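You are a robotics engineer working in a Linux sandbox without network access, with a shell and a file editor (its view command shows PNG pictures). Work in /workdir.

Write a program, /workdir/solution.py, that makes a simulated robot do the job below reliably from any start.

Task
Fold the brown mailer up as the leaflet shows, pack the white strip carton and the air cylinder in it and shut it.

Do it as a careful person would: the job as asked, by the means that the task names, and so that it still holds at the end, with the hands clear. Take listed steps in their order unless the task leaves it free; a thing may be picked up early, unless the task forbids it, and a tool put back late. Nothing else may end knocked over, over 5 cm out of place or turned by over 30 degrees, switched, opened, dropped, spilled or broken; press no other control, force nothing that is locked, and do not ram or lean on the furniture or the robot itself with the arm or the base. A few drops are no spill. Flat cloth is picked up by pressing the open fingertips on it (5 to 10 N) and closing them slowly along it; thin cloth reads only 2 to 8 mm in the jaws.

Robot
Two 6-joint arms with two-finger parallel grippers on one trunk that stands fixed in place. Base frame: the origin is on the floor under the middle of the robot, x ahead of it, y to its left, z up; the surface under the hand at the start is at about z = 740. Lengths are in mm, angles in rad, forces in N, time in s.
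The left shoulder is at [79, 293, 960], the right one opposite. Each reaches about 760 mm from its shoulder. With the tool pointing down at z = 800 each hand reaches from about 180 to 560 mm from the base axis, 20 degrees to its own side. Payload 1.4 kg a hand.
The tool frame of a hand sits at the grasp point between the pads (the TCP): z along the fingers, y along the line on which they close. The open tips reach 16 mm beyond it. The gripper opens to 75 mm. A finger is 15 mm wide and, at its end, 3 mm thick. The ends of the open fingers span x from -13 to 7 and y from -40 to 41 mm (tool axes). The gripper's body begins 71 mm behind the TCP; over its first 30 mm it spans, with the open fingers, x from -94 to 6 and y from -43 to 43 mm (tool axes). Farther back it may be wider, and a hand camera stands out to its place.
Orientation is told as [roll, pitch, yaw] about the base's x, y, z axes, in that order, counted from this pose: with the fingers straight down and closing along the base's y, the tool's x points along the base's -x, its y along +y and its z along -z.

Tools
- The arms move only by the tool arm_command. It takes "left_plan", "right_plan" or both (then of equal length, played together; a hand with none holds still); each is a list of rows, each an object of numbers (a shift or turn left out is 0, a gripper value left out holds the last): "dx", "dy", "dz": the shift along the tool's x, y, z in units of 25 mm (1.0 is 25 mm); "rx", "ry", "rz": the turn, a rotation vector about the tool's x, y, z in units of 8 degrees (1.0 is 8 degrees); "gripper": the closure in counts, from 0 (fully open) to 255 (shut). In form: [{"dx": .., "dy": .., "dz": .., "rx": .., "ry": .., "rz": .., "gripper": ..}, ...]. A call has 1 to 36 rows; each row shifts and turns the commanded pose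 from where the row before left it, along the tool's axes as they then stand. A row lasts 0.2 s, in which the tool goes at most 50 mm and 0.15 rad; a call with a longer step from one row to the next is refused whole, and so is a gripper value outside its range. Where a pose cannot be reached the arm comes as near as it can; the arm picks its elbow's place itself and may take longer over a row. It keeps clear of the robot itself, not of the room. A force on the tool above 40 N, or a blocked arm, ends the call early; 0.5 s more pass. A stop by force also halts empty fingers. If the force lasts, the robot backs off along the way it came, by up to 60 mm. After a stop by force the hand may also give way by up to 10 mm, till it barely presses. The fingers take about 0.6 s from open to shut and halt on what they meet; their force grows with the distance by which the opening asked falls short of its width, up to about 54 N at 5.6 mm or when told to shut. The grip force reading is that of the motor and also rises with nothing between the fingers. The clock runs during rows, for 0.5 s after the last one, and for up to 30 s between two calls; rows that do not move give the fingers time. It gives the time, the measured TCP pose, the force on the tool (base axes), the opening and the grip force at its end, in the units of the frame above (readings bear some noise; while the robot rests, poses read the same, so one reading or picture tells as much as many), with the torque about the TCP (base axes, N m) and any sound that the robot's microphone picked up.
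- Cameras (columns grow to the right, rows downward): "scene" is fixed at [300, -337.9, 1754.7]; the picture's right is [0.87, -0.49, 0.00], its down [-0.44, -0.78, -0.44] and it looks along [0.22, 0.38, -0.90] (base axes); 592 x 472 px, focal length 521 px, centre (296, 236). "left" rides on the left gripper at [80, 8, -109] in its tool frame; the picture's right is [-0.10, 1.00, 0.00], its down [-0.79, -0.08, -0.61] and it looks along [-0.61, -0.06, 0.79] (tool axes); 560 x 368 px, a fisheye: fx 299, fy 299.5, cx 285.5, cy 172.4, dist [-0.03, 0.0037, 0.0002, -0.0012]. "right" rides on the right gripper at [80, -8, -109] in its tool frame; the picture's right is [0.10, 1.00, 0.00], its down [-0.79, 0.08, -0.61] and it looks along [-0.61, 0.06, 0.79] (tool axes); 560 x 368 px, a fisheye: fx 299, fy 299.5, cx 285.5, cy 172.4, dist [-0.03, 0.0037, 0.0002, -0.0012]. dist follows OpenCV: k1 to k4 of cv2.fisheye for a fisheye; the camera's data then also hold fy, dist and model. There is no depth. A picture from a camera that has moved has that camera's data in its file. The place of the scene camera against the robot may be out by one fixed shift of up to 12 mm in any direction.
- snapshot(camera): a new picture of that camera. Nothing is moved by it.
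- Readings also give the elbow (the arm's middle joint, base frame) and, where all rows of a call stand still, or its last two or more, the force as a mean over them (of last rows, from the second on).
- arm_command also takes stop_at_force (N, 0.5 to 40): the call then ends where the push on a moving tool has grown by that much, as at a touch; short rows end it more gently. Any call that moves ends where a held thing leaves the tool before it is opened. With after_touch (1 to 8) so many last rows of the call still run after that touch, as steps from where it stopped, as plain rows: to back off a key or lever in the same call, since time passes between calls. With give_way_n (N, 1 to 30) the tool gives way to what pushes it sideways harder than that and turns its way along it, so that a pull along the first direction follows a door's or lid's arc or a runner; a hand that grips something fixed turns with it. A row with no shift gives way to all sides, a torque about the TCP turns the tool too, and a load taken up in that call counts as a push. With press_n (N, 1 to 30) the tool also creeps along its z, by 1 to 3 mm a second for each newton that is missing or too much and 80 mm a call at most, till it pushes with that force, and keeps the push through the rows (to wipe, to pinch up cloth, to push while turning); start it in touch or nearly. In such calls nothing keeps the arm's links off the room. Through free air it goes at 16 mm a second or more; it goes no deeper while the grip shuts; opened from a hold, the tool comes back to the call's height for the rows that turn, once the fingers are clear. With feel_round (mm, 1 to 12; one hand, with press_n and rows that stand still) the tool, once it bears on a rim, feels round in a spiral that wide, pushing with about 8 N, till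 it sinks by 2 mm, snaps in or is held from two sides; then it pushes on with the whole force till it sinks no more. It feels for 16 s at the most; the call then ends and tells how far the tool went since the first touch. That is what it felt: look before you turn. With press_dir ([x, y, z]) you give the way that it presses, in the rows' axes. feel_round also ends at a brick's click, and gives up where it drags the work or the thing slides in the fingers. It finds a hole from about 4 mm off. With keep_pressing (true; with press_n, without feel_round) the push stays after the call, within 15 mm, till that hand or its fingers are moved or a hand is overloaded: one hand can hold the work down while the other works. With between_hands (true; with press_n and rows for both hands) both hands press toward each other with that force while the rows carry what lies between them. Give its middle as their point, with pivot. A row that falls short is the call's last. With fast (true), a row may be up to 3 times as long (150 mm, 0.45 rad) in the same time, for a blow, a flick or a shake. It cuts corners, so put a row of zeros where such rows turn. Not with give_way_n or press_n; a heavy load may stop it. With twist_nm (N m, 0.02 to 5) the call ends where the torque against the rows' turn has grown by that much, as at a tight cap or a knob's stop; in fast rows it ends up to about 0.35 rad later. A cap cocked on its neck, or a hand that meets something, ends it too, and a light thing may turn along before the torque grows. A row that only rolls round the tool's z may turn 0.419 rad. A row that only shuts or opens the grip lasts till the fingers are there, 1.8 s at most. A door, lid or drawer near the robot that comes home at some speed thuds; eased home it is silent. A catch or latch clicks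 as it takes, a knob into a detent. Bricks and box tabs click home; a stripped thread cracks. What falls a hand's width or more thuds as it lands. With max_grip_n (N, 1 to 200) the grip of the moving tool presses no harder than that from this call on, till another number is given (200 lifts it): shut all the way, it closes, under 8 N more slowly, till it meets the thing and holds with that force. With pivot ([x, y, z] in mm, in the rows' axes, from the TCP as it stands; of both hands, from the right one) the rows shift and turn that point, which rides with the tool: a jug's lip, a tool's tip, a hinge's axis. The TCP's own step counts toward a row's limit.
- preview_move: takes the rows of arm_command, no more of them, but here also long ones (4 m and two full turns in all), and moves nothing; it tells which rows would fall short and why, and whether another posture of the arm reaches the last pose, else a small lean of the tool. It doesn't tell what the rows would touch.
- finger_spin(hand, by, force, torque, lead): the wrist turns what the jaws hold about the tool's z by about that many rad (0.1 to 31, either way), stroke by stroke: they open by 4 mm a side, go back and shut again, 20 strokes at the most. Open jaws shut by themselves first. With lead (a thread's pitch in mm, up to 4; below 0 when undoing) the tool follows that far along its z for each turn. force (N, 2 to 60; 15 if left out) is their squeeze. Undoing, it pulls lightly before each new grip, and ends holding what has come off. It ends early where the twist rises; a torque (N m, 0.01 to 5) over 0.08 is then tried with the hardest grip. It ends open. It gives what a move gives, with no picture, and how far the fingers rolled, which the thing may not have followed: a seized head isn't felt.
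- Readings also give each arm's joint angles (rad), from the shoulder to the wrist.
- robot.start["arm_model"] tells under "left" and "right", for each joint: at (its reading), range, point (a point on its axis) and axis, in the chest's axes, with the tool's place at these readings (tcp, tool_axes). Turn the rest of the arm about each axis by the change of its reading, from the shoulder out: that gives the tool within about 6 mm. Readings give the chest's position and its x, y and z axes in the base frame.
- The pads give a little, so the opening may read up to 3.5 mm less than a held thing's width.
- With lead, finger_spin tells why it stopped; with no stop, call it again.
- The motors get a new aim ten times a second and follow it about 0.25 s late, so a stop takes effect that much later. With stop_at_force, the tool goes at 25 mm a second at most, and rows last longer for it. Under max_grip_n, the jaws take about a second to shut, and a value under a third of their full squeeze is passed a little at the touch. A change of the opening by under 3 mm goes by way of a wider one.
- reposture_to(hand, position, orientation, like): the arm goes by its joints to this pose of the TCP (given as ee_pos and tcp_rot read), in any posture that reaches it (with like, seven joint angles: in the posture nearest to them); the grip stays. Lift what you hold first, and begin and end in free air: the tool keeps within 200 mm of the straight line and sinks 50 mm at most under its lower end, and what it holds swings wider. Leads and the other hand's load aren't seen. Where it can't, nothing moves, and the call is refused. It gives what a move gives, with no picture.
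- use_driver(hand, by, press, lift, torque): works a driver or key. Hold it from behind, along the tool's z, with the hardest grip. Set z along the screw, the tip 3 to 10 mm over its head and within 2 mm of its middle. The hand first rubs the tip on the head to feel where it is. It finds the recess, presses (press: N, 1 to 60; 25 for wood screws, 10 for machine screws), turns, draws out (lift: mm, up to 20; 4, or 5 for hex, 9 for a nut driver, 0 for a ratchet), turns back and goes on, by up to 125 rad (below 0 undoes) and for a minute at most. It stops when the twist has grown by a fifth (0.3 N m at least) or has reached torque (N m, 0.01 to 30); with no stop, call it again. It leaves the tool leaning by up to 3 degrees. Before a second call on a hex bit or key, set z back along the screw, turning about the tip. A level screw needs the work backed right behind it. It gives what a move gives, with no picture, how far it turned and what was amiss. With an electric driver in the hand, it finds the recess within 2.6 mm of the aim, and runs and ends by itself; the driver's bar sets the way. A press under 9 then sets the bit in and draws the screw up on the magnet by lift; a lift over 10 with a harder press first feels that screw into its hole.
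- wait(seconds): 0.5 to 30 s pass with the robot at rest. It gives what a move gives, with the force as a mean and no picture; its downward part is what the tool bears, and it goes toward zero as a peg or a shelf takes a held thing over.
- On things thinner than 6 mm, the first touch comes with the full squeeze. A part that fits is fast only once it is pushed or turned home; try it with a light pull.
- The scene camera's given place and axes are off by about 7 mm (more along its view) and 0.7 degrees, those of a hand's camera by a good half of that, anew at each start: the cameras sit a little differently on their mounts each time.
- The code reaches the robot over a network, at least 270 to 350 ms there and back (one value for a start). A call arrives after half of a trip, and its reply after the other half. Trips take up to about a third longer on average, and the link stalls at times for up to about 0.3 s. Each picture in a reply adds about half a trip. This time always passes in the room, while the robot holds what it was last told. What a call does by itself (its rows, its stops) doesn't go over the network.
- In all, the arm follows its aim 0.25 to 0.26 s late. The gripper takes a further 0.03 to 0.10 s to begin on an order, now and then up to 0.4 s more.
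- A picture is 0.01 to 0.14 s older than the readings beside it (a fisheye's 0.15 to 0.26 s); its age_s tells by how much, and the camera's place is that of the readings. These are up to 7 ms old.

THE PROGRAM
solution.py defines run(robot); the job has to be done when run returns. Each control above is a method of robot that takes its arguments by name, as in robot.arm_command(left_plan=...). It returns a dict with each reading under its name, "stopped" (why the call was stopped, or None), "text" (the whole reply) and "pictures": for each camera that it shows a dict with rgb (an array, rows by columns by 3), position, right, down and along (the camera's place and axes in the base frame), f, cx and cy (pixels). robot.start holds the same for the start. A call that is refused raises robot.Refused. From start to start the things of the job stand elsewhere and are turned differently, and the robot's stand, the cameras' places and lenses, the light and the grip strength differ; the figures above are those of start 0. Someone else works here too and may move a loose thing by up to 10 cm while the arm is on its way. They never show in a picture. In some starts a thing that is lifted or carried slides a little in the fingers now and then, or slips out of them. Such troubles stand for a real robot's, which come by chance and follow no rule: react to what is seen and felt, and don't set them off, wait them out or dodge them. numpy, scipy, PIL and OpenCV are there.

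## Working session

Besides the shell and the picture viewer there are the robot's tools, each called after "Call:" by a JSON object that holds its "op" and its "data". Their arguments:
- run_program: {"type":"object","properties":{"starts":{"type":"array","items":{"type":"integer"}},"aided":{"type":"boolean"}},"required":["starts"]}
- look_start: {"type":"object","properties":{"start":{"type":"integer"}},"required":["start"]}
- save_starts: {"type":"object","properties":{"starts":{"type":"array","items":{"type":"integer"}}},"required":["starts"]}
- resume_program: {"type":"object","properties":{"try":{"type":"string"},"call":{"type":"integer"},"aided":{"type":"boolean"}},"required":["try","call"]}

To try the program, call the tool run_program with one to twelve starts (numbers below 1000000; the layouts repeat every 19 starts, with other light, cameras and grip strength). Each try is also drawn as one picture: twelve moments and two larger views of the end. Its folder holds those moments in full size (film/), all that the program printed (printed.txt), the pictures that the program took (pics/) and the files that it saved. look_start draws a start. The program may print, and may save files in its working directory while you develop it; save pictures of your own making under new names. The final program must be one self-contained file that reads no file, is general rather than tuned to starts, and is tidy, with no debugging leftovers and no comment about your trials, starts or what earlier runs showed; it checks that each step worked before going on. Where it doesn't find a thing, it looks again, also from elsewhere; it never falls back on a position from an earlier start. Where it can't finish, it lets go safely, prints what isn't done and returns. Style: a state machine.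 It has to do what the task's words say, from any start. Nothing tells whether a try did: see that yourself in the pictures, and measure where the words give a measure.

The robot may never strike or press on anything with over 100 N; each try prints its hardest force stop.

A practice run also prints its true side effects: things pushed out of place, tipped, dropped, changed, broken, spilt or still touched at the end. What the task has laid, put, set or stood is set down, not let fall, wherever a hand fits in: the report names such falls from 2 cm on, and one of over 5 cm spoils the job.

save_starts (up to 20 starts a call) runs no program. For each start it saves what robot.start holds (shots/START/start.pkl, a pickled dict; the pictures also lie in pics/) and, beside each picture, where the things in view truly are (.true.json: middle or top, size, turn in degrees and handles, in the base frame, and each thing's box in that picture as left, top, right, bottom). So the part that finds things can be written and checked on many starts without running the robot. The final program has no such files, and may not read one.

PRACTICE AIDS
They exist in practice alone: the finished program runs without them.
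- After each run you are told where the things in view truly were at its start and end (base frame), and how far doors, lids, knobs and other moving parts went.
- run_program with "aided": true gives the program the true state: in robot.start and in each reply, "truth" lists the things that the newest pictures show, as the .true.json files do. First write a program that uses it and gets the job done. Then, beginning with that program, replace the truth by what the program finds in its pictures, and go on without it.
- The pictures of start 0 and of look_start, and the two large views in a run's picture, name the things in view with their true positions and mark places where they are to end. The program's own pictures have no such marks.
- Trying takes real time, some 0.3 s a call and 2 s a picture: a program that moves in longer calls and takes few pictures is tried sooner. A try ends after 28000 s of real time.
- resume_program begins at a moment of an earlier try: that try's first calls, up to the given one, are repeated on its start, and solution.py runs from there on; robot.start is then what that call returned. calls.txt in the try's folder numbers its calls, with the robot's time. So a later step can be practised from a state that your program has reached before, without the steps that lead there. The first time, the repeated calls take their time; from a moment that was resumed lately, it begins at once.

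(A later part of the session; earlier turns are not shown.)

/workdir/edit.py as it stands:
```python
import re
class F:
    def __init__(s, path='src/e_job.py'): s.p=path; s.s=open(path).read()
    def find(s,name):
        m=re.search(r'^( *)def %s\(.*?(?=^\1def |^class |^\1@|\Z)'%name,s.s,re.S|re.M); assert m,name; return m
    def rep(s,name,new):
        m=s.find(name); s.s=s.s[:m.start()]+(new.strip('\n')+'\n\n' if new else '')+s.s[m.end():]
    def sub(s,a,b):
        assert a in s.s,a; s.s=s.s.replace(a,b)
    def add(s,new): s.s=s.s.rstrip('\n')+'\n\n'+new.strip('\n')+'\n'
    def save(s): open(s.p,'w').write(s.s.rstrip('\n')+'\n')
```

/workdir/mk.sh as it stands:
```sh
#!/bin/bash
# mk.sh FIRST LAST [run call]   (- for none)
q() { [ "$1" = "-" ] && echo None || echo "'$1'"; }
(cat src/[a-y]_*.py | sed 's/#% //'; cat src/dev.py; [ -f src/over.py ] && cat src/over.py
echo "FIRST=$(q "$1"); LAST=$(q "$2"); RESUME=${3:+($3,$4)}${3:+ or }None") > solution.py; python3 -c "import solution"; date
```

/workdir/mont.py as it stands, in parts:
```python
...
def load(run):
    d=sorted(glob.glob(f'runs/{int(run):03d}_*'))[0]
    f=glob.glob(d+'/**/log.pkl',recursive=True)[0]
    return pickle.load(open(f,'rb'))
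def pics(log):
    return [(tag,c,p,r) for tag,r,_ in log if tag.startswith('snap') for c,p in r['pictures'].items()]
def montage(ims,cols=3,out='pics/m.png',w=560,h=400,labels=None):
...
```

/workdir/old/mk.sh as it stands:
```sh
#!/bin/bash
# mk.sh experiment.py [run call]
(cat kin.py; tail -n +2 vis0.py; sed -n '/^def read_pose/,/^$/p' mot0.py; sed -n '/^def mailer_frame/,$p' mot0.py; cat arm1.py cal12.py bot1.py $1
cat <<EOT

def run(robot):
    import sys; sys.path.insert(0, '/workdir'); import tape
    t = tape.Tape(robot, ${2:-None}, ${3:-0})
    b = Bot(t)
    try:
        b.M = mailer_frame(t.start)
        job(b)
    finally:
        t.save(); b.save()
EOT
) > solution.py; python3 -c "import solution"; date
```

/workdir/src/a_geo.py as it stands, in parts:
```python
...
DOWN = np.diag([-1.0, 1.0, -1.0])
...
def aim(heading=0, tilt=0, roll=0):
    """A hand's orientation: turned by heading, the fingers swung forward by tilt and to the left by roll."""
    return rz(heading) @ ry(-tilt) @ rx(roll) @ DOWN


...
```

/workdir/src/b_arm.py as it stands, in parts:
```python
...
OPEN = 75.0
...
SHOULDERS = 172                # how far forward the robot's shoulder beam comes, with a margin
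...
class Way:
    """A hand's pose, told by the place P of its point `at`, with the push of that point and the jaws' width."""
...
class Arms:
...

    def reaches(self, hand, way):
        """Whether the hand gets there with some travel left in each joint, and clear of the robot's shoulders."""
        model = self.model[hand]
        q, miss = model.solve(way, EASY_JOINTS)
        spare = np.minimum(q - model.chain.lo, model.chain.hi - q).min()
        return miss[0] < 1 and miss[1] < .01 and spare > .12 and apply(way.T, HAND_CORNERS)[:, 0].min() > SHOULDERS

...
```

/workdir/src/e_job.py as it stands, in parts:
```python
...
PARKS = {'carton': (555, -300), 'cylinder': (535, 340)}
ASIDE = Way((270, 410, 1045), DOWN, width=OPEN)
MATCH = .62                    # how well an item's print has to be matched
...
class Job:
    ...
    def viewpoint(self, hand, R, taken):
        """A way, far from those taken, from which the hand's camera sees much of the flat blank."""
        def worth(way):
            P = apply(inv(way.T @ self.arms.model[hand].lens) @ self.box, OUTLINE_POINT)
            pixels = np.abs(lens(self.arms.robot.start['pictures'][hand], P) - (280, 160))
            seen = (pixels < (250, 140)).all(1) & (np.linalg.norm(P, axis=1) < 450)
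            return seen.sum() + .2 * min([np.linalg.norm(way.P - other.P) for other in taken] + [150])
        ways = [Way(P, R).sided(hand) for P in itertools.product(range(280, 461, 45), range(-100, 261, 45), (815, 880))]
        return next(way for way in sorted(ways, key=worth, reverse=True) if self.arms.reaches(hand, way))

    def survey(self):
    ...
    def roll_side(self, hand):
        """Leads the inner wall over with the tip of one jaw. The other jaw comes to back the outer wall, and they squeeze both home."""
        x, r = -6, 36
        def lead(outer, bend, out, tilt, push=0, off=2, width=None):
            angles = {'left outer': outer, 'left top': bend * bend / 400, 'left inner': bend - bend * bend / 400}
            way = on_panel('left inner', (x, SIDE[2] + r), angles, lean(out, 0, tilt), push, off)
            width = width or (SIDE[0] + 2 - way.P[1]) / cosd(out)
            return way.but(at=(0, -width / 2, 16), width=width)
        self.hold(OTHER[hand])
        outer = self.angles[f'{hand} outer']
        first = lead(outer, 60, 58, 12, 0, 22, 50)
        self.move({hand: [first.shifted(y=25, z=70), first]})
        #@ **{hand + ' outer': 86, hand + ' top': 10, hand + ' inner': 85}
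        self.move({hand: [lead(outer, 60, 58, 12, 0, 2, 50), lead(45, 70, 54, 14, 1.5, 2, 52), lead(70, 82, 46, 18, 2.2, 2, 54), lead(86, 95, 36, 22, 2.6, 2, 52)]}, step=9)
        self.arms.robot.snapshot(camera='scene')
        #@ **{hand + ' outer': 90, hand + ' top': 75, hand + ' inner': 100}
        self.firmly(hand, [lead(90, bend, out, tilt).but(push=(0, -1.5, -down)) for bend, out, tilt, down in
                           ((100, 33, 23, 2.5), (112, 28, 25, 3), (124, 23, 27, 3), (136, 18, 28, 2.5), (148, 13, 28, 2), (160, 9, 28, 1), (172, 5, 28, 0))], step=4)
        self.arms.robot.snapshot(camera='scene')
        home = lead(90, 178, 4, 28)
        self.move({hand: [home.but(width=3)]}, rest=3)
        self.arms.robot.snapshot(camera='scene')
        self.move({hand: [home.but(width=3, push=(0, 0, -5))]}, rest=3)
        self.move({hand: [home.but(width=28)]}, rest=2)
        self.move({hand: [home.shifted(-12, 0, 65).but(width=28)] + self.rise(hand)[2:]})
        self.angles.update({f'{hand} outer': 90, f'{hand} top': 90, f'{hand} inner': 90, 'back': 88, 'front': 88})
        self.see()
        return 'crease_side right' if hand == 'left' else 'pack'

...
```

View /workdir/pics/m.png

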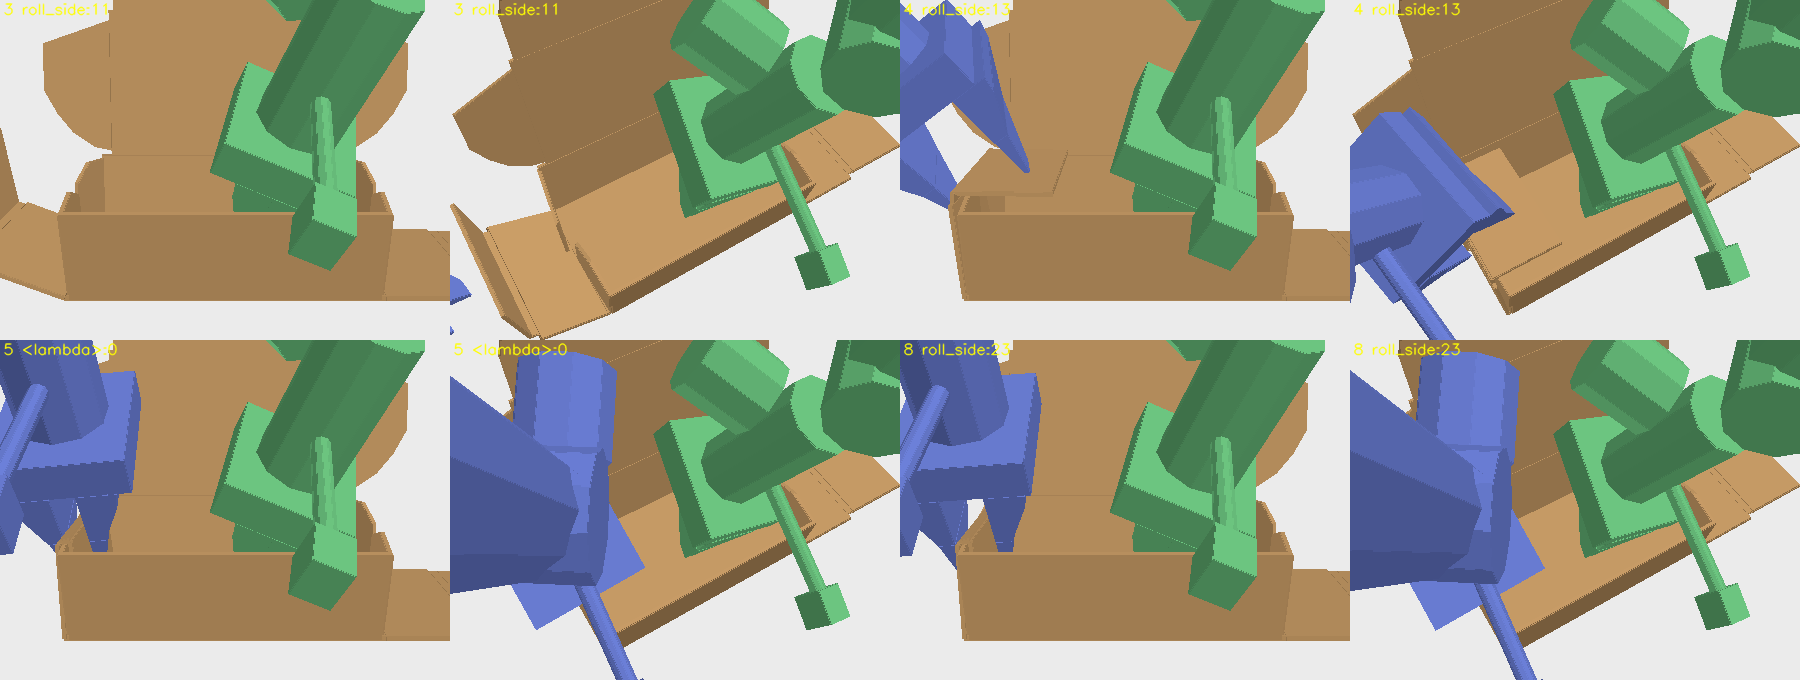

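```bash
cd /workdir; python3 - <<'E'
from edit import F
f=F()
f.sub("ASIDE = Way((270, 410, 1045), DOWN, width=OPEN)","ASIDE = Way((300, 410, 1045), aim(0, 22), width=OPEN)")
f.sub("if self.arms.reaches(hand, way))\n","if self.arms.reaches(hand, way, 20))\n")
f.sub("(160, 9, 28, 1), (172, 5, 28, 0)","(160, 8, 28, 1), (172, 3, 28, 0)")
f.sub("home = lead(90, 178, 4, 28)","home = lead(90, 178, 0, 28)")
f.save()
f=F('src/b_arm.py')
f.sub("def reaches(self, hand, way):","def reaches(self, hand, way, margin=0):")
f.sub("min() > SHOULDERS","min() > SHOULDERS + margin")
f.save()
E
./mk.sh - wings; cat > tr.sh <<'E'
#!/bin/bash
# tr.sh RUN FROM [N]
sed -n "/^== .* $2/,\$p" runs/$(printf %03d $1)_*/trace.txt | head -${3:-60} | cut -c1-${4:-190}
E
chmod +x tr.sh
```

```text
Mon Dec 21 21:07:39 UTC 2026
```

Call:
{"op": "run_program", "data": {"starts": [12,0,4,11,14,15], "aided": true}}

```text
start 12: the program ran to its end; ended at 69 s after 34 calls; force stops 0; side effects: none; picture: runs/052_start12/film.png
truly, at the start (base frame, mm): brown mailer middle [295.0, -13.0, 741.0], turned -88.0 degrees; white strip carton middle [498.0, -335.0, 750.0], turned -36.0 degrees; brown mailer inside top [299.0, -12.0, 743.0], turned -88.0 degrees; air cylinder middle [407.0, 323.0, 749.0], turned 85.0 degrees; green plug gauge middle [432.0, -528.0, 782.0], turned -90.0 degrees; red plug gauge middle [432.0, -458.0, 782.0], turned -90.0 degrees; yellow oil bottle middle [462.0, -602.0, 790.0], turned -90.0 degrees; brown mailer left outer wall middle [290.0, 122.0, 741.0], turned to -0.0 degrees (shut 90.0, open 0.0); brown mailer left wall top middle [289.0, 157.0, 741.0], turned to 0.0 degrees (shut 90.0, open 0.0); brown mailer left back ear middle [380.0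, 116.0, 741.0], turned to 0.0 degrees (shut 90.0, open 0.0); brown mailer left inner wall middle [288.0, 191.0, 741.0], turned to 0.0 degrees (shut 90.0, open 0.0); brown mailer left front ear middle [202.0, 111.0, 741.0], turned to -0.0 degrees (shut 90.0, open 0.0); brown mailer back wall middle [385.0, -10.0, 741.0], turned to -0.0 degrees (shut 90.0, open 0.0); brown mailer left lid wing middle [471.0, 108.0, 741.0], turned to 0.0 degrees (shut 90.0, open 0.0); brown mailer front wall middle [204.0, -15.0, 741.0], turned to 0.0 degrees (shut 90.0, open 0.0); brown mailer lid middle [474.0, -7.0, 741.0], turned to -0.0 degrees (shut 90.0, open 0.0)
truly, at the end (base frame, mm): brown mailer middle [295.0, -13.0, 741.0], turned -88.0 degrees; white strip carton middle [498.0, -335.0, 750.0], turned -36.0 degrees; brown mailer inside top [299.0, -12.0, 743.0], turned -88.0 degrees; air cylinder middle [407.0, 323.0, 749.0], turned 85.0 degrees; leaflet middle [245.0, 611.0, 873.0], turned 180.0 degrees; red plug gauge middle [432.0, -458.0, 782.0], turned -90.0 degrees; green plug gauge middle [432.0, -528.0, 782.0], turned -90.0 degrees; brown mailer right inner wall middle [301.0, -217.0, 741.0], turned to 0.0 degrees (shut 90.0, open 0.0); yellow oil bottle middle [462.0, -602.0, 790.0], turned -90.0 degrees; brown mailer left inner wall middle [288.0, 191.0, 741.0], turned to 0.0 degrees (shut 90.0, open 0.0); brown mailer right wall top middle [300.0, -182.0, 741.0], turned to 0.0 degrees (shut 90.0, open 0.0); brown mailer left wall top middle [289.0, 157.0, 741.0], turned to 0.0 degrees (shut 90.0, open 0.0); brown mailer right outer wall middle [299.0, -148.0, 741.0], turned to -0.0 degrees (shut 90.0, open 0.0); brown mailer right front ear middle [210.0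, -141.0, 741.0], turned to -0.0 degrees (shut 90.0, open 0.0); brown mailer left outer wall middle [290.0, 122.0, 741.0], turned to -0.0 degrees (shut 90.0, open 0.0); brown mailer right back ear middle [388.0, -136.0, 741.0], turned to 0.0 degrees (shut 90.0, open 0.0)
truly, parts that move: brown mailer left outer wall turns from 90 (shut) to 0 (open) degrees: -0 at the start, -0 to -0 on the way, -0 at the end; brown mailer left wall top turns from 90 (shut) to 0 (open) degrees: 0 at the start, 0 to 0 on the way, 0 at the end; brown mailer left back ear turns from 90 (shut) to 0 (open) degrees: 0 at the start, 0 to 0 on the way, 0 at the end; brown mailer left inner wall turns from 90 (shut) to 0 (open) degrees: 0 at the start, 0 to 0 on the way, 0 at the end; brown mailer left front ear turns from 90 (shut) to 0 (open) degrees: -0 at the start, -0 to -0 on the way, -0 at the end; brown mailer back wall turns from 90 (shut) to 0 (open) degrees: -0 at the start, -0 to -0 on the way, -0 at the end; brown mailer left lid wing turns from 90 (shut) to 0 (open) degrees: 0 at the start, 0 to 0 on the way, 0 at the end; brown mailer front wall turns from 90 (shut) to 0 (open) degrees: 0 at the start, 0 to 0 on the way, 0 at the end
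ERROR ValueError('max() iterable argument is empty') [('run', 1411), ('clear_table', 977), ('find', 891), ('stand_aside', 852), ('go', 346), ('rows', 321)]

start 0: the program ran to its end; ended at 69 s after 34 calls; force stops 0; side effects: none; picture: runs/052_start0/film.png
truly, at the start (base frame, mm): brown mailer middle [430.0, 6.0, 741.0], turned -116.0 degrees; white strip carton middle [627.0, -292.0, 750.0], turned -51.0 degrees; brown mailer inside top [433.0, 5.0, 743.0], turned -116.0 degrees; air cylinder middle [553.0, 355.0, 749.0], turned -72.0 degrees; brown mailer left front ear middle [406.0, 159.0, 741.0], turned to -0.0 degrees (shut 90.0, open 0.0); brown mailer front wall middle [349.0, 47.0, 741.0], turned to 0.0 degrees (shut 90.0, open 0.0); brown mailer left outer wall middle [490.0, 127.0, 741.0], turned to -0.0 degrees (shut 90.0, open 0.0); brown mailer left wall top middle [505.0, 159.0, 741.0], turned to 0.0 degrees (shut 90.0, open 0.0); brown mailer left inner wall middle [521.0, 189.0, 741.0], turned to 0.0 degrees (shut 90.0, open 0.0); brown mailer left back ear middle [566.0, 80.0, 741.0], turned to 0.0 degrees (shut 90.0, open 0.0); green plug gauge middle [532.0, -478.0, 782.0], turned -90.0 degrees; red plug gauge middle [532.0, -408.0, 782.0], turned -90.0 degrees; brown mailer right front ear middle [294.0, -67.0, 741.0], turned to -0.0 degrees (shut 90.0, open 0.0); brown mailer back wall middle [511.0, -34.0, 741.0], turned to -0.0 degrees (shut 90.0, open 0.0); yellow oil bottle middle [562.0, -552.0, 790.0], turned -90.0 degrees; brown mailer right outer wall middle [370.0, -114.0, 741.0], turned to -0.0 degrees (shut 90.0, open 0.0)
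truly, at the end (base frame, mm): brown mailer middle [430.0, 6.0, 741.0], turned -116.0 degrees; white strip carton middle [627.0, -292.0, 750.0], turned -51.0 degrees; brown mailer inside top [433.0, 5.0, 743.0], turned -116.0 degrees; air cylinder middle [553.0, 355.0, 749.0], turned -72.0 degrees; leaflet middle [345.0, 661.0, 873.0], turned 180.0 degrees; red plug gauge middle [532.0, -408.0, 782.0], turned -90.0 degrees; green plug gauge middle [532.0, -478.0, 782.0], turned -90.0 degrees; brown mailer right inner wall middle [339.0, -176.0, 741.0], turned to 0.0 degrees (shut 90.0, open 0.0); yellow oil bottle middle [562.0, -552.0, 790.0], turned -90.0 degrees; brown mailer right wall top middle [354.0, -146.0, 741.0], turned to 0.0 degrees (shut 90.0, open 0.0); brown mailer left front ear middle [406.0, 159.0, 741.0], turned to -0.0 degrees (shut 90.0, open 0.0); brown mailer right outer wall middle [370.0, -114.0, 741.0], turned to -0.0 degrees (shut 90.0, open 0.0); brown mailer right back ear middle [454.0, -146.0, 741.0], turned to 0.0 degrees (shut 90.0, open 0.0)
truly, parts that move: brown mailer left front ear turns from 90 (shut) to 0 (open) degrees: -0 at the start, -0 to -0 on the way, -0 at the end; brown mailer front wall turns from 90 (shut) to 0 (open) degrees: 0 at the start, 0 to 0 on the way, 0 at the end; brown mailer left outer wall turns from 90 (shut) to 0 (open) degrees: -0 at the start, -0 to -0 on the way, -0 at the end; brown mailer left wall top turns from 90 (shut) to 0 (open) degrees: 0 at the start, 0 to 0 on the way, 0 at the end; brown mailer left inner wall turns from 90 (shut) to 0 (open) degrees: 0 at the start, 0 to 0 on the way, 0 at the end; brown mailer left back ear turns from 90 (shut) to 0 (open) degrees: 0 at the start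, 0 to 0 on the way, 0 at the end; brown mailer right front ear turns from 90 (shut) to 0 (open) degrees: -0 at the start, -0 to -0 on the way, -0 at the end; brown mailer back wall turns from 90 (shut) to 0 (open) degrees: -0 at the start, -0 to -0 on the way, -0 at the end
ERROR ValueError('max() iterable argument is empty') [('run', 1411), ('clear_table', 977), ('find', 891), ('stand_aside', 852), ('go', 346), ('rows', 321)]

start 4: the program ran to its end; ended at 70 s after 34 calls; force stops 0; side effects: none; picture: runs/052_start4/film.png
truly, at the start (base frame, mm): brown mailer middle [255.0, -80.0, 742.0], turned -103.0 degrees; white strip carton middle [517.0, -266.0, 752.0], turned -74.0 degrees; brown mailer inside top [259.0, -81.0, 743.0], turned -103.0 degrees; air cylinder middle [358.0, 289.0, 749.0], turned -55.0 degrees; green plug gauge middle [382.0, -528.0, 782.0], turned -90.0 degrees; brown mailer left outer wall middle [287.0, 52.0, 742.0], turned to -0.0 degrees (shut 90.0, open 0.0); brown mailer left wall top middle [295.0, 86.0, 742.0], turned to -0.0 degrees (shut 90.0, open 0.0); yellow oil bottle middle [412.0, -602.0, 790.0], turned -90.0 degrees; red plug gauge middle [382.0, -458.0, 782.0], turned -90.0 degrees; brown mailer left front ear middle [198.0, 64.0, 742.0], turned to -0.0 degrees (shut 90.0, open 0.0); brown mailer left inner wall middle [303.0, 119.0, 742.0], turned to -0.0 degrees (shut 90.0, open 0.0); brown mailer left back ear middle [371.0, 22.0, 742.0], turned to 0.0 degrees (shut 90.0, open 0.0); brown mailer front wall middle [167.0, -59.0, 742.0], turned to -0.0 degrees (shut 90.0, open 0.0); brown mailer back wall middle [343.0, -101.0, 742.0], turned to -0.0 degrees (shut 90.0, open 0.0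); brown mailer left lid wing middle [457.0, -9.0, 741.0], turned to 0.0 degrees (shut 90.0, open 0.0); brown mailer lid middle [430.0, -121.0, 741.0], turned to -0.0 degrees (shut 90.0, open 0.0)
truly, at the end (base frame, mm): brown mailer middle [255.0, -80.0, 742.0], turned -103.0 degrees; white strip carton middle [517.0, -266.0, 752.0], turned -74.0 degrees; brown mailer inside top [259.0, -81.0, 743.0], turned -103.0 degrees; air cylinder middle [358.0, 289.0, 749.0], turned -55.0 degrees; red plug gauge middle [382.0, -458.0, 782.0], turned -90.0 degrees; green plug gauge middle [382.0, -528.0, 782.0], turned -90.0 degrees; leaflet middle [195.0, 611.0, 873.0], turned 180.0 degrees; yellow oil bottle middle [412.0, -602.0, 790.0], turned -90.0 degrees; brown mailer right inner wall middle [208.0, -278.0, 742.0], turned to -0.0 degrees (shut 90.0, open 0.0); brown mailer right wall top middle [216.0, -245.0, 742.0], turned to -0.0 degrees (shut 90.0, open 0.0); brown mailer right back ear middle [313.0, -223.0, 741.0], turned to 0.0 degrees (shut 90.0, open 0.0); brown mailer right lid wing middle [404.0, -234.0, 741.0], turned to 0.0 degrees (shut 90.0, open 0.0); brown mailer right outer wall middle [224.0, -211.0, 741.0], turned to 0.0 degrees (shut 90.0, open 0.0); brown mailer right front ear middle [139.0, -182.0, 741.0], turned to 0.0 degrees (shut 90.0, open 0.0); brown mailer left inner wall middle [303.0, 119.0, 742.0], turned to -0.0 degrees (shut 90.0, open 0.0)
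truly, parts that move: brown mailer left outer wall turns from 90 (shut) to 0 (open) degrees: -0 at the start, -0 to -0 on the way, -0 at the end; brown mailer left wall top turns from 90 (shut) to 0 (open) degrees: -0 at the start, -0 to -0 on the way, -0 at the end; brown mailer left front ear turns from 90 (shut) to 0 (open) degrees: -0 at the start, -0 to -0 on the way, -0 at the end; brown mailer left inner wall turns from 90 (shut) to 0 (open) degrees: -0 at the start, -0 to -0 on the way, -0 at the end; brown mailer left back ear turns from 90 (shut) to 0 (open) degrees: 0 at the start, 0 to 0 on the way, 0 at the end; brown mailer front wall turns from 90 (shut) to 0 (open) degrees: -0 at the start, -0 to -0 on the way, -0 at the end; brown mailer back wall turns from 90 (shut) to 0 (open) degrees: -0 at the start, -0 to -0 on the way, -0 at the end; brown mailer left lid wing turns from 90 (shut) to 0 (open) degrees: 0 at the start, 0 to 0 on the way, 0 at the end
ERROR ValueError('max() iterable argument is empty') [('run', 1411), ('clear_table', 977), ('find', 891), ('stand_aside', 852), ('go', 346), ('rows', 321)]

start 11: the program ran to its end; ended at 71 s after 34 calls; force stops 0; side effects: none; picture: runs/052_start11/film.png
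truly, at the start (base frame, mm): brown mailer middle [433.0, -60.0, 741.0], turned -119.0 degrees; white strip carton middle [460.0, -418.0, 750.0], turned 128.0 degrees; brown mailer inside top [436.0, -62.0, 743.0], turned -119.0 degrees; air cylinder middle [467.0, 251.0, 749.0], turned 15.0 degrees; leaflet middle [345.0, 511.0, 873.0], turned 180.0 degrees; brown mailer right front ear middle [293.0, -127.0, 741.0], turned to -0.0 degrees (shut 90.0, open 0.0); brown mailer right wall top middle [350.0, -208.0, 741.0], turned to 0.0 degrees (shut 90.0, open 0.0); brown mailer right outer wall middle [367.0, -178.0, 741.0], turned to -0.0 degrees (shut 90.0, open 0.0); brown mailer right inner wall middle [334.0, -238.0, 741.0], turned to 0.0 degrees (shut 90.0, open 0.0); brown mailer front wall middle [354.0, -16.0, 741.0], turned to 0.0 degrees (shut 90.0, open 0.0); brown mailer right back ear middle [449.0, -213.0, 741.0], turned to 0.0 degrees (shut 90.0, open 0.0); brown mailer back wall middle [512.0, -104.0, 741.0], turned to -0.0 degrees (shut 90.0, open 0.0); brown mailer right lid wing middle [534.0, -248.0, 741.0], turned to 0.0 degrees (shut 90.0, open 0.0); brown mailer left front ear middle [416.0, 94.0, 741.0], turned to -0.0 degrees (shut 90.0, open 0.0); brown mailer lid middle [590.0, -147.0, 741.0], turned to -0.0 degrees (shut 90.0, open 0.0); brown mailer left outer wall middle [498.0, 58.0, 741.0], turned to -0.0 degrees (shut 90.0, open 0.0)
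truly, at the end (base frame, mm): brown mailer middle [433.0, -60.0, 741.0], turned -119.0 degrees; white strip carton middle [460.0, -418.0, 750.0], turned 128.0 degrees; brown mailer inside top [436.0, -62.0, 743.0], turned -119.0 degrees; air cylinder middle [467.0, 251.0, 749.0], turned 15.0 degrees; leaflet middle [345.0, 511.0, 873.0], turned 180.0 degrees; brown mailer right inner wall middle [334.0, -238.0, 741.0], turned to 0.0 degrees (shut 90.0, open 0.0); brown mailer right wall top middle [350.0, -208.0, 741.0], turned to 0.0 degrees (shut 90.0, open 0.0); red plug gauge middle [532.0, -558.0, 782.0], turned -90.0 degrees; brown mailer right outer wall middle [367.0, -178.0, 741.0], turned to -0.0 degrees (shut 90.0, open 0.0); brown mailer right back ear middle [449.0, -213.0, 741.0], turned to 0.0 degrees (shut 90.0, open 0.0); brown mailer right front ear middle [293.0, -127.0, 741.0], turned to -0.0 degrees (shut 90.0, open 0.0); green plug gauge middle [532.0, -628.0, 782.0], turned -90.0 degrees; brown mailer right lid wing middle [534.0, -248.0, 741.0], turned to 0.0 degrees (shut 90.0, open 0.0)
truly, parts that move: brown mailer right front ear turns from 90 (shut) to 0 (open) degrees: -0 at the start, -0 to -0 on the way, -0 at the end; brown mailer right wall top turns from 90 (shut) to 0 (open) degrees: 0 at the start, 0 to 0 on the way, 0 at the end; brown mailer right outer wall turns from 90 (shut) to 0 (open) degrees: -0 at the start, -0 to -0 on the way, -0 at the end; brown mailer right inner wall turns from 90 (shut) to 0 (open) degrees: 0 at the start, 0 to 0 on the way, 0 at the end; brown mailer front wall turns from 90 (shut) to 0 (open) degrees: 0 at the start, 0 to 0 on the way, 0 at the end; brown mailer right back ear turns from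 90 (shut) to 0 (open) degrees: 0 at the start, 0 to 0 on the way, 0 at the end; brown mailer back wall turns from 90 (shut) to 0 (open) degrees: -0 at the start, -0 to -0 on the way, -0 at the end; brown mailer right lid wing turns from 90 (shut) to 0 (open) degrees: 0 at the start, 0 to 0 on the way, 0 at the end
ERROR ValueError('max() iterable argument is empty') [('run', 1411), ('clear_table', 977), ('find', 891), ('stand_aside', 852), ('go', 346), ('rows', 321)]

start 14: the program ran to its end; ended at 69 s after 34 calls; force stops 0; side effects: none; picture: runs/052_start14/film.png
truly, at the start (base frame, mm): brown mailer middle [404.0, 7.0, 741.0], turned -117.0 degrees; white strip carton middle [688.0, -392.0, 750.0], turned 51.0 degrees; brown mailer inside top [408.0, 6.0, 743.0], turned -117.0 degrees; air cylinder middle [419.0, 340.0, 749.0], turned -118.0 degrees; brown mailer left front ear middle [383.0, 160.0, 741.0], turned to -0.0 degrees (shut 90.0, open 0.0); brown mailer left outer wall middle [466.0, 127.0, 741.0], turned to -0.0 degrees (shut 90.0, open 0.0); brown mailer left wall top middle [482.0, 158.0, 741.0], turned to 0.0 degrees (shut 90.0, open 0.0); brown mailer front wall middle [324.0, 49.0, 741.0], turned to 0.0 degrees (shut 90.0, open 0.0); brown mailer left inner wall middle [498.0, 189.0, 741.0], turned to 0.0 degrees (shut 90.0, open 0.0); brown mailer left back ear middle [541.0, 79.0, 741.0], turned to 0.0 degrees (shut 90.0, open 0.0); brown mailer back wall middle [485.0, -34.0, 741.0], turned to -0.0 degrees (shut 90.0, open 0.0); brown mailer right front ear middle [267.0, -64.0, 741.0], turned to -0.0 degrees (shut 90.0, open 0.0); red plug gauge middle [532.0, -508.0, 782.0], turned -90.0 degrees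; brown mailer right outer wall middle [342.0, -113.0, 741.0], turned to -0.0 degrees (shut 90.0, open 0.0); brown mailer left lid wing middle [617.0, 27.0, 741.0], turned to 0.0 degrees (shut 90.0, open 0.0); green plug gauge middle [532.0, -578.0, 782.0], turned -90.0 degrees
truly, at the end (base frame, mm): brown mailer middle [404.0, 7.0, 741.0], turned -117.0 degrees; white strip carton middle [688.0, -392.0, 750.0], turned 51.0 degrees; brown mailer inside top [408.0, 6.0, 743.0], turned -117.0 degrees; air cylinder middle [419.0, 340.0, 749.0], turned -118.0 degrees; leaflet middle [345.0, 561.0, 873.0], turned 180.0 degrees; red plug gauge middle [532.0, -508.0, 782.0], turned -90.0 degrees; brown mailer right inner wall middle [311.0, -174.0, 741.0], turned to 0.0 degrees (shut 90.0, open 0.0); green plug gauge middle [532.0, -578.0, 782.0], turned -90.0 degrees; brown mailer right wall top middle [326.0, -144.0, 741.0], turned to 0.0 degrees (shut 90.0, open 0.0); brown mailer left front ear middle [383.0, 160.0, 741.0], turned to -0.0 degrees (shut 90.0, open 0.0); brown mailer right back ear middle [426.0, -146.0, 741.0], turned to 0.0 degrees (shut 90.0, open 0.0); brown mailer right outer wall middle [342.0, -113.0, 741.0], turned to -0.0 degrees (shut 90.0, open 0.0); brown mailer left inner wall middle [498.0, 189.0, 741.0], turned to 0.0 degrees (shut 90.0, open 0.0); brown mailer right lid wing middle [511.0, -178.0, 741.0], turned to 0.0 degrees (shut 90.0, open 0.0); brown mailer left wall top middle [482.0, 158.0, 741.0], turned to 0.0 degrees (shut 90.0, open 0.0)
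truly, parts that move: brown mailer left front ear turns from 90 (shut) to 0 (open) degrees: -0 at the start, -0 to -0 on the way, -0 at the end; brown mailer left outer wall turns from 90 (shut) to 0 (open) degrees: -0 at the start, -0 to -0 on the way, -0 at the end; brown mailer left wall top turns from 90 (shut) to 0 (open) degrees: 0 at the start, 0 to 0 on the way, 0 at the end; brown mailer front wall turns from 90 (shut) to 0 (open) degrees: 0 at the start, 0 to 0 on the way, 0 at the end; brown mailer left inner wall turns from 90 (shut) to 0 (open) degrees: 0 at the start, 0 to 0 on the way, 0 at the end; brown mailer left back ear turns from 90 (shut) to 0 (open) degrees: 0 at the start, 0 to 0 on the way, 0 at the end; brown mailer back wall turns from 90 (shut) to 0 (open) degrees: -0 at the start, -0 to -0 on the way, -0 at the end; brown mailer right front ear turns from 90 (shut) to 0 (open) degrees: -0 at the start, -0 to -0 on the way, -0 at the end
ERROR ValueError('max() iterable argument is empty') [('run', 1411), ('clear_table', 977), ('find', 891), ('stand_aside', 852), ('go', 346), ('rows', 321)]

start 15: the program ran to its end; ended at 67 s after 34 calls; force stops 0; side effects: none; picture: runs/052_start15/film.png
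truly, at the start (base frame, mm): brown mailer middle [398.0, 80.0, 741.0], turned -59.0 degrees; white strip carton middle [493.0, -311.0, 750.0], turned 63.0 degrees; brown mailer inside top [401.0, 82.0, 743.0], turned -59.0 degrees; air cylinder middle [455.0, 320.0, 749.0], turned 66.0 degrees; leaflet middle [295.0, 611.0, 873.0], turned 180.0 degrees; red plug gauge middle [482.0, -458.0, 782.0], turned -90.0 degrees; green plug gauge middle [482.0, -528.0, 782.0], turned -90.0 degrees; brown mailer left inner wall middle [292.0, 254.0, 741.0], turned to 0.0 degrees (shut 90.0, open 0.0); yellow oil bottle middle [512.0, -602.0, 790.0], turned -90.0 degrees; brown mailer left wall top middle [310.0, 225.0, 741.0], turned to 0.0 degrees (shut 90.0, open 0.0); brown mailer left back ear middle [409.0, 234.0, 741.0], turned to 0.0 degrees (shut 90.0, open 0.0); brown mailer left outer wall middle [328.0, 195.0, 741.0], turned to -0.0 degrees (shut 90.0, open 0.0); brown mailer left lid wing middle [492.0, 272.0, 741.0], turned to 0.0 degrees (shut 90.0, open 0.0); brown mailer left front ear middle [256.0, 142.0, 741.0], turned to -0.0 degrees (shut 90.0, open 0.0)
truly, at the end (base frame, mm): brown mailer middle [398.0, 80.0, 741.0], turned -59.0 degrees; white strip carton middle [493.0, -311.0, 750.0], turned 63.0 degrees; brown mailer inside top [401.0, 82.0, 743.0], turned -59.0 degrees; air cylinder middle [455.0, 320.0, 749.0], turned 66.0 degrees; leaflet middle [295.0, 611.0, 873.0], turned 180.0 degrees; red plug gauge middle [482.0, -458.0, 782.0], turned -90.0 degrees; brown mailer left inner wall middle [292.0, 254.0, 741.0], turned to 0.0 degrees (shut 90.0, open 0.0); green plug gauge middle [482.0, -528.0, 782.0], turned -90.0 degrees; brown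 mailer left wall top middle [310.0, 225.0, 741.0], turned to 0.0 degrees (shut 90.0, open 0.0); brown mailer left back ear middle [409.0, 234.0, 741.0], turned to 0.0 degrees (shut 90.0, open 0.0); brown mailer left outer wall middle [328.0, 195.0, 741.0], turned to -0.0 degrees (shut 90.0, open 0.0); brown mailer left lid wing middle [492.0, 272.0, 741.0], turned to 0.0 degrees (shut 90.0, open 0.0); yellow oil bottle middle [512.0, -602.0, 790.0], turned -90.0 degrees; brown mailer left front ear middle [256.0, 142.0, 741.0], turned to -0.0 degrees (shut 90.0, open 0.0)
truly, parts that move: brown mailer left inner wall turns from 90 (shut) to 0 (open) degrees: 0 at the start, 0 to 0 on the way, 0 at the end; brown mailer left wall top turns from 90 (shut) to 0 (open) degrees: 0 at the start, 0 to 0 on the way, 0 at the end; brown mailer left back ear turns from 90 (shut) to 0 (open) degrees: 0 at the start, 0 to 0 on the way, 0 at the end; brown mailer left outer wall turns from 90 (shut) to 0 (open) degrees: -0 at the start, -0 to -0 on the way, -0 at the end; brown mailer left lid wing turns from 90 (shut) to 0 (open) degrees: 0 at the start, 0 to 0 on the way, 0 at the end; brown mailer left front ear turns from 90 (shut) to 0 (open) degrees: -0 at the start, -0 to -0 on the way, -0 at the end; brown mailer back wall turns from 90 (shut) to 0 (open) degrees: -0 at the start, -0 to -0 on the way, -0 at the end; brown mailer lid turns from 90 (shut) to 0 (open) degrees: -0 at the start, -0 to -0 on the way, -0 at the end
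ERROR ValueError('max() iterable argument is empty') [('run', 1411), ('clear_table', 977), ('find', 891), ('stand_aside', 852), ('go', 346), ('rows', 321)]
```

```bash
cd /workdir; for d in runs/052_*; do echo $d; grep -E "^(calibrate|gauge|left \[|right \[|==)" $d/trace.txt; done; python3 - <<'E'
from mont import *
import pickle
ims=[];L=[]
for s in (4,15):
    log=pickle.load(open(f'runs/052_start{s}/log.pkl','rb')); P=pics(log)
    ims+=[p[2]['rgb'] for p in P[:8]]
montage(ims,4,w=480,h=330)
E
```

```text
runs/052_start0
== 0 survey t=0 21:08:47
calibrate [1, 7, 7] 4 cost 31 prior 18 worst 2.4
gauge [-1.7 -4.6] yaw -1.1
left [0.2, -0.7, -0.4, -0.2, -0.2, 1.0, 1.3, -0.9, -0.3, -0.8, -0.0, 0.7, -0.2, 0.0, -0.2, 0.4, -0.3, -0.0, 0.0, -0.3, 0.1, -0.2, 0.7, 0.0]
right [-0.1, -0.8, 0.1, 0.3, 0.6, -1.0, 0.9, -2.1, 1.2, -1.3, -0.1, 1.0, 0.2, 0.1, -0.3, -0.1, -0.1, -0.0, 0.0, -0.2, -0.3, -0.1, 0.3, 0.0]
== 34 clear_table t=69 21:10:31
runs/052_start11
== 0 survey t=0 21:08:49
calibrate [1, 6, 6] 4 cost 24 prior 16 worst 2.1
gauge [0.3 3.2] yaw -0.4
left [-0.2, -0.5, -0.2, 0.2, -0.7, -0.1, -0.3, -0.3, 0.6, 0.1, -0.9, -0.5, 0.3, 0.3, -0.5, 0.8, -1.2, 0.0, -0.0, -0.1, -0.3, -0.1, -0.1, 0.0]
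right [-0.1, -0.7, 0.3, 0.2, 0.7, 0.5, 0.1, 1.6, 1.4, -0.0, -0.4, -1.0, 0.2, 0.3, -0.6, -0.1, -1.0, -0.0, -0.0, -0.2, -0.9, -0.4, 0.1, 0.0]
== 34 clear_table t=71 21:10:31
runs/052_start12
== 0 survey t=0 21:08:29
calibrate [1, 7, 7] 4 cost 46 prior 22 worst 2.3
gauge [ 0.5 -4.4] yaw -0.4
left [0.1, -1.1, 0.2, -0.9, 0.4, 0.0, -0.7, -0.3, 0.9, -0.5, -0.1, -0.1, -0.8, -0.2, -0.2, -0.5, -0.5, -0.0, 0.0, 0.5, -0.4, -0.6, 0.5, 0.0]
right [-0.8, -0.5, 0.2, -1.0, -0.4, 1.0, -1.7, -0.5, 1.0, -1.0, 1.4, -0.5, -1.0, -0.2, 0.0, -0.7, -1.2, -0.1, 0.0, 0.5, -0.2, -0.2, 0.4, 0.0]
== 34 clear_table t=69 21:10:21
runs/052_start14
== 0 survey t=0 21:08:28
calibrate [1, 7, 7] 4 cost 26 prior 12 worst 1.6
gauge [-3.6  4.6] yaw -0.2
left [-0.1, -0.1, -0.1, 0.6, 0.5, -0.1, -0.1, 0.3, -0.8, -0.1, 0.7, 0.2, 0.3, 0.0, -0.3, 0.4, -1.1, 0.0, -0.0, 0.1, -0.7, -0.1, 0.1, 0.0]
right [-0.1, -0.3, 0.4, 0.6, -0.4, -0.3, 0.5, -0.1, 1.0, -0.9, 0.8, 0.6, 0.7, 0.2, -0.3, -0.5, -1.0, -0.0, -0.0, -0.7, 0.2, -0.3, 0.1, 0.0]
== 34 clear_table t=69 21:10:20
runs/052_start15
== 0 survey t=0 21:08:27
calibrate [1, 7, 7] 4 cost 24 prior 12 worst 1.5
gauge [-4.3 -3.4] yaw 0.6
left [-0.9, -1.0, 0.5, 0.0, -0.2, -0.4, 0.7, 1.1, -0.1, -0.3, -0.3, 0.8, -0.1, -0.4, -0.1, 0.2, -0.5, 0.1, -0.0, 0.4, 0.2, -0.2, 0.4, -0.0]
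right [-0.1, -0.7, 0.3, -0.2, 0.0, -1.5, -0.1, -0.7, 0.6, -0.2, -0.9, 0.0, -0.1, 0.2, -0.1, -0.6, -0.7, -0.0, 0.0, -0.5, -0.7, -0.3, 0.0, 0.0]
== 34 clear_table t=67 21:10:16
runs/052_start4
== 0 survey t=0 21:08:24
calibrate [1, 7, 7] 4 cost 37 prior 12 worst 2.7
gauge [ 1.1 -4.5] yaw -1.2
left [0.4, -0.7, -0.1, -0.3, -0.0, 0.1, 0.9, 0.2, -1.2, -0.5, 0.1, -0.2, -0.1, -0.2, -0.1, 0.4, -0.2, -0.1, 0.0, -0.6, -0.1, -0.1, -0.0, 0.0]
right [-0.4, -0.3, 0.5, -0.8, 0.3, 0.1, -0.4, -0.1, -0.4, -0.5, 0.4, -1.3, -0.7, -0.1, 0.0, -0.2, -1.3, -0.1, -0.0, -0.2, -1.0, 0.1, 0.4, 0.1]
== 34 clear_table t=70 21:10:15
```

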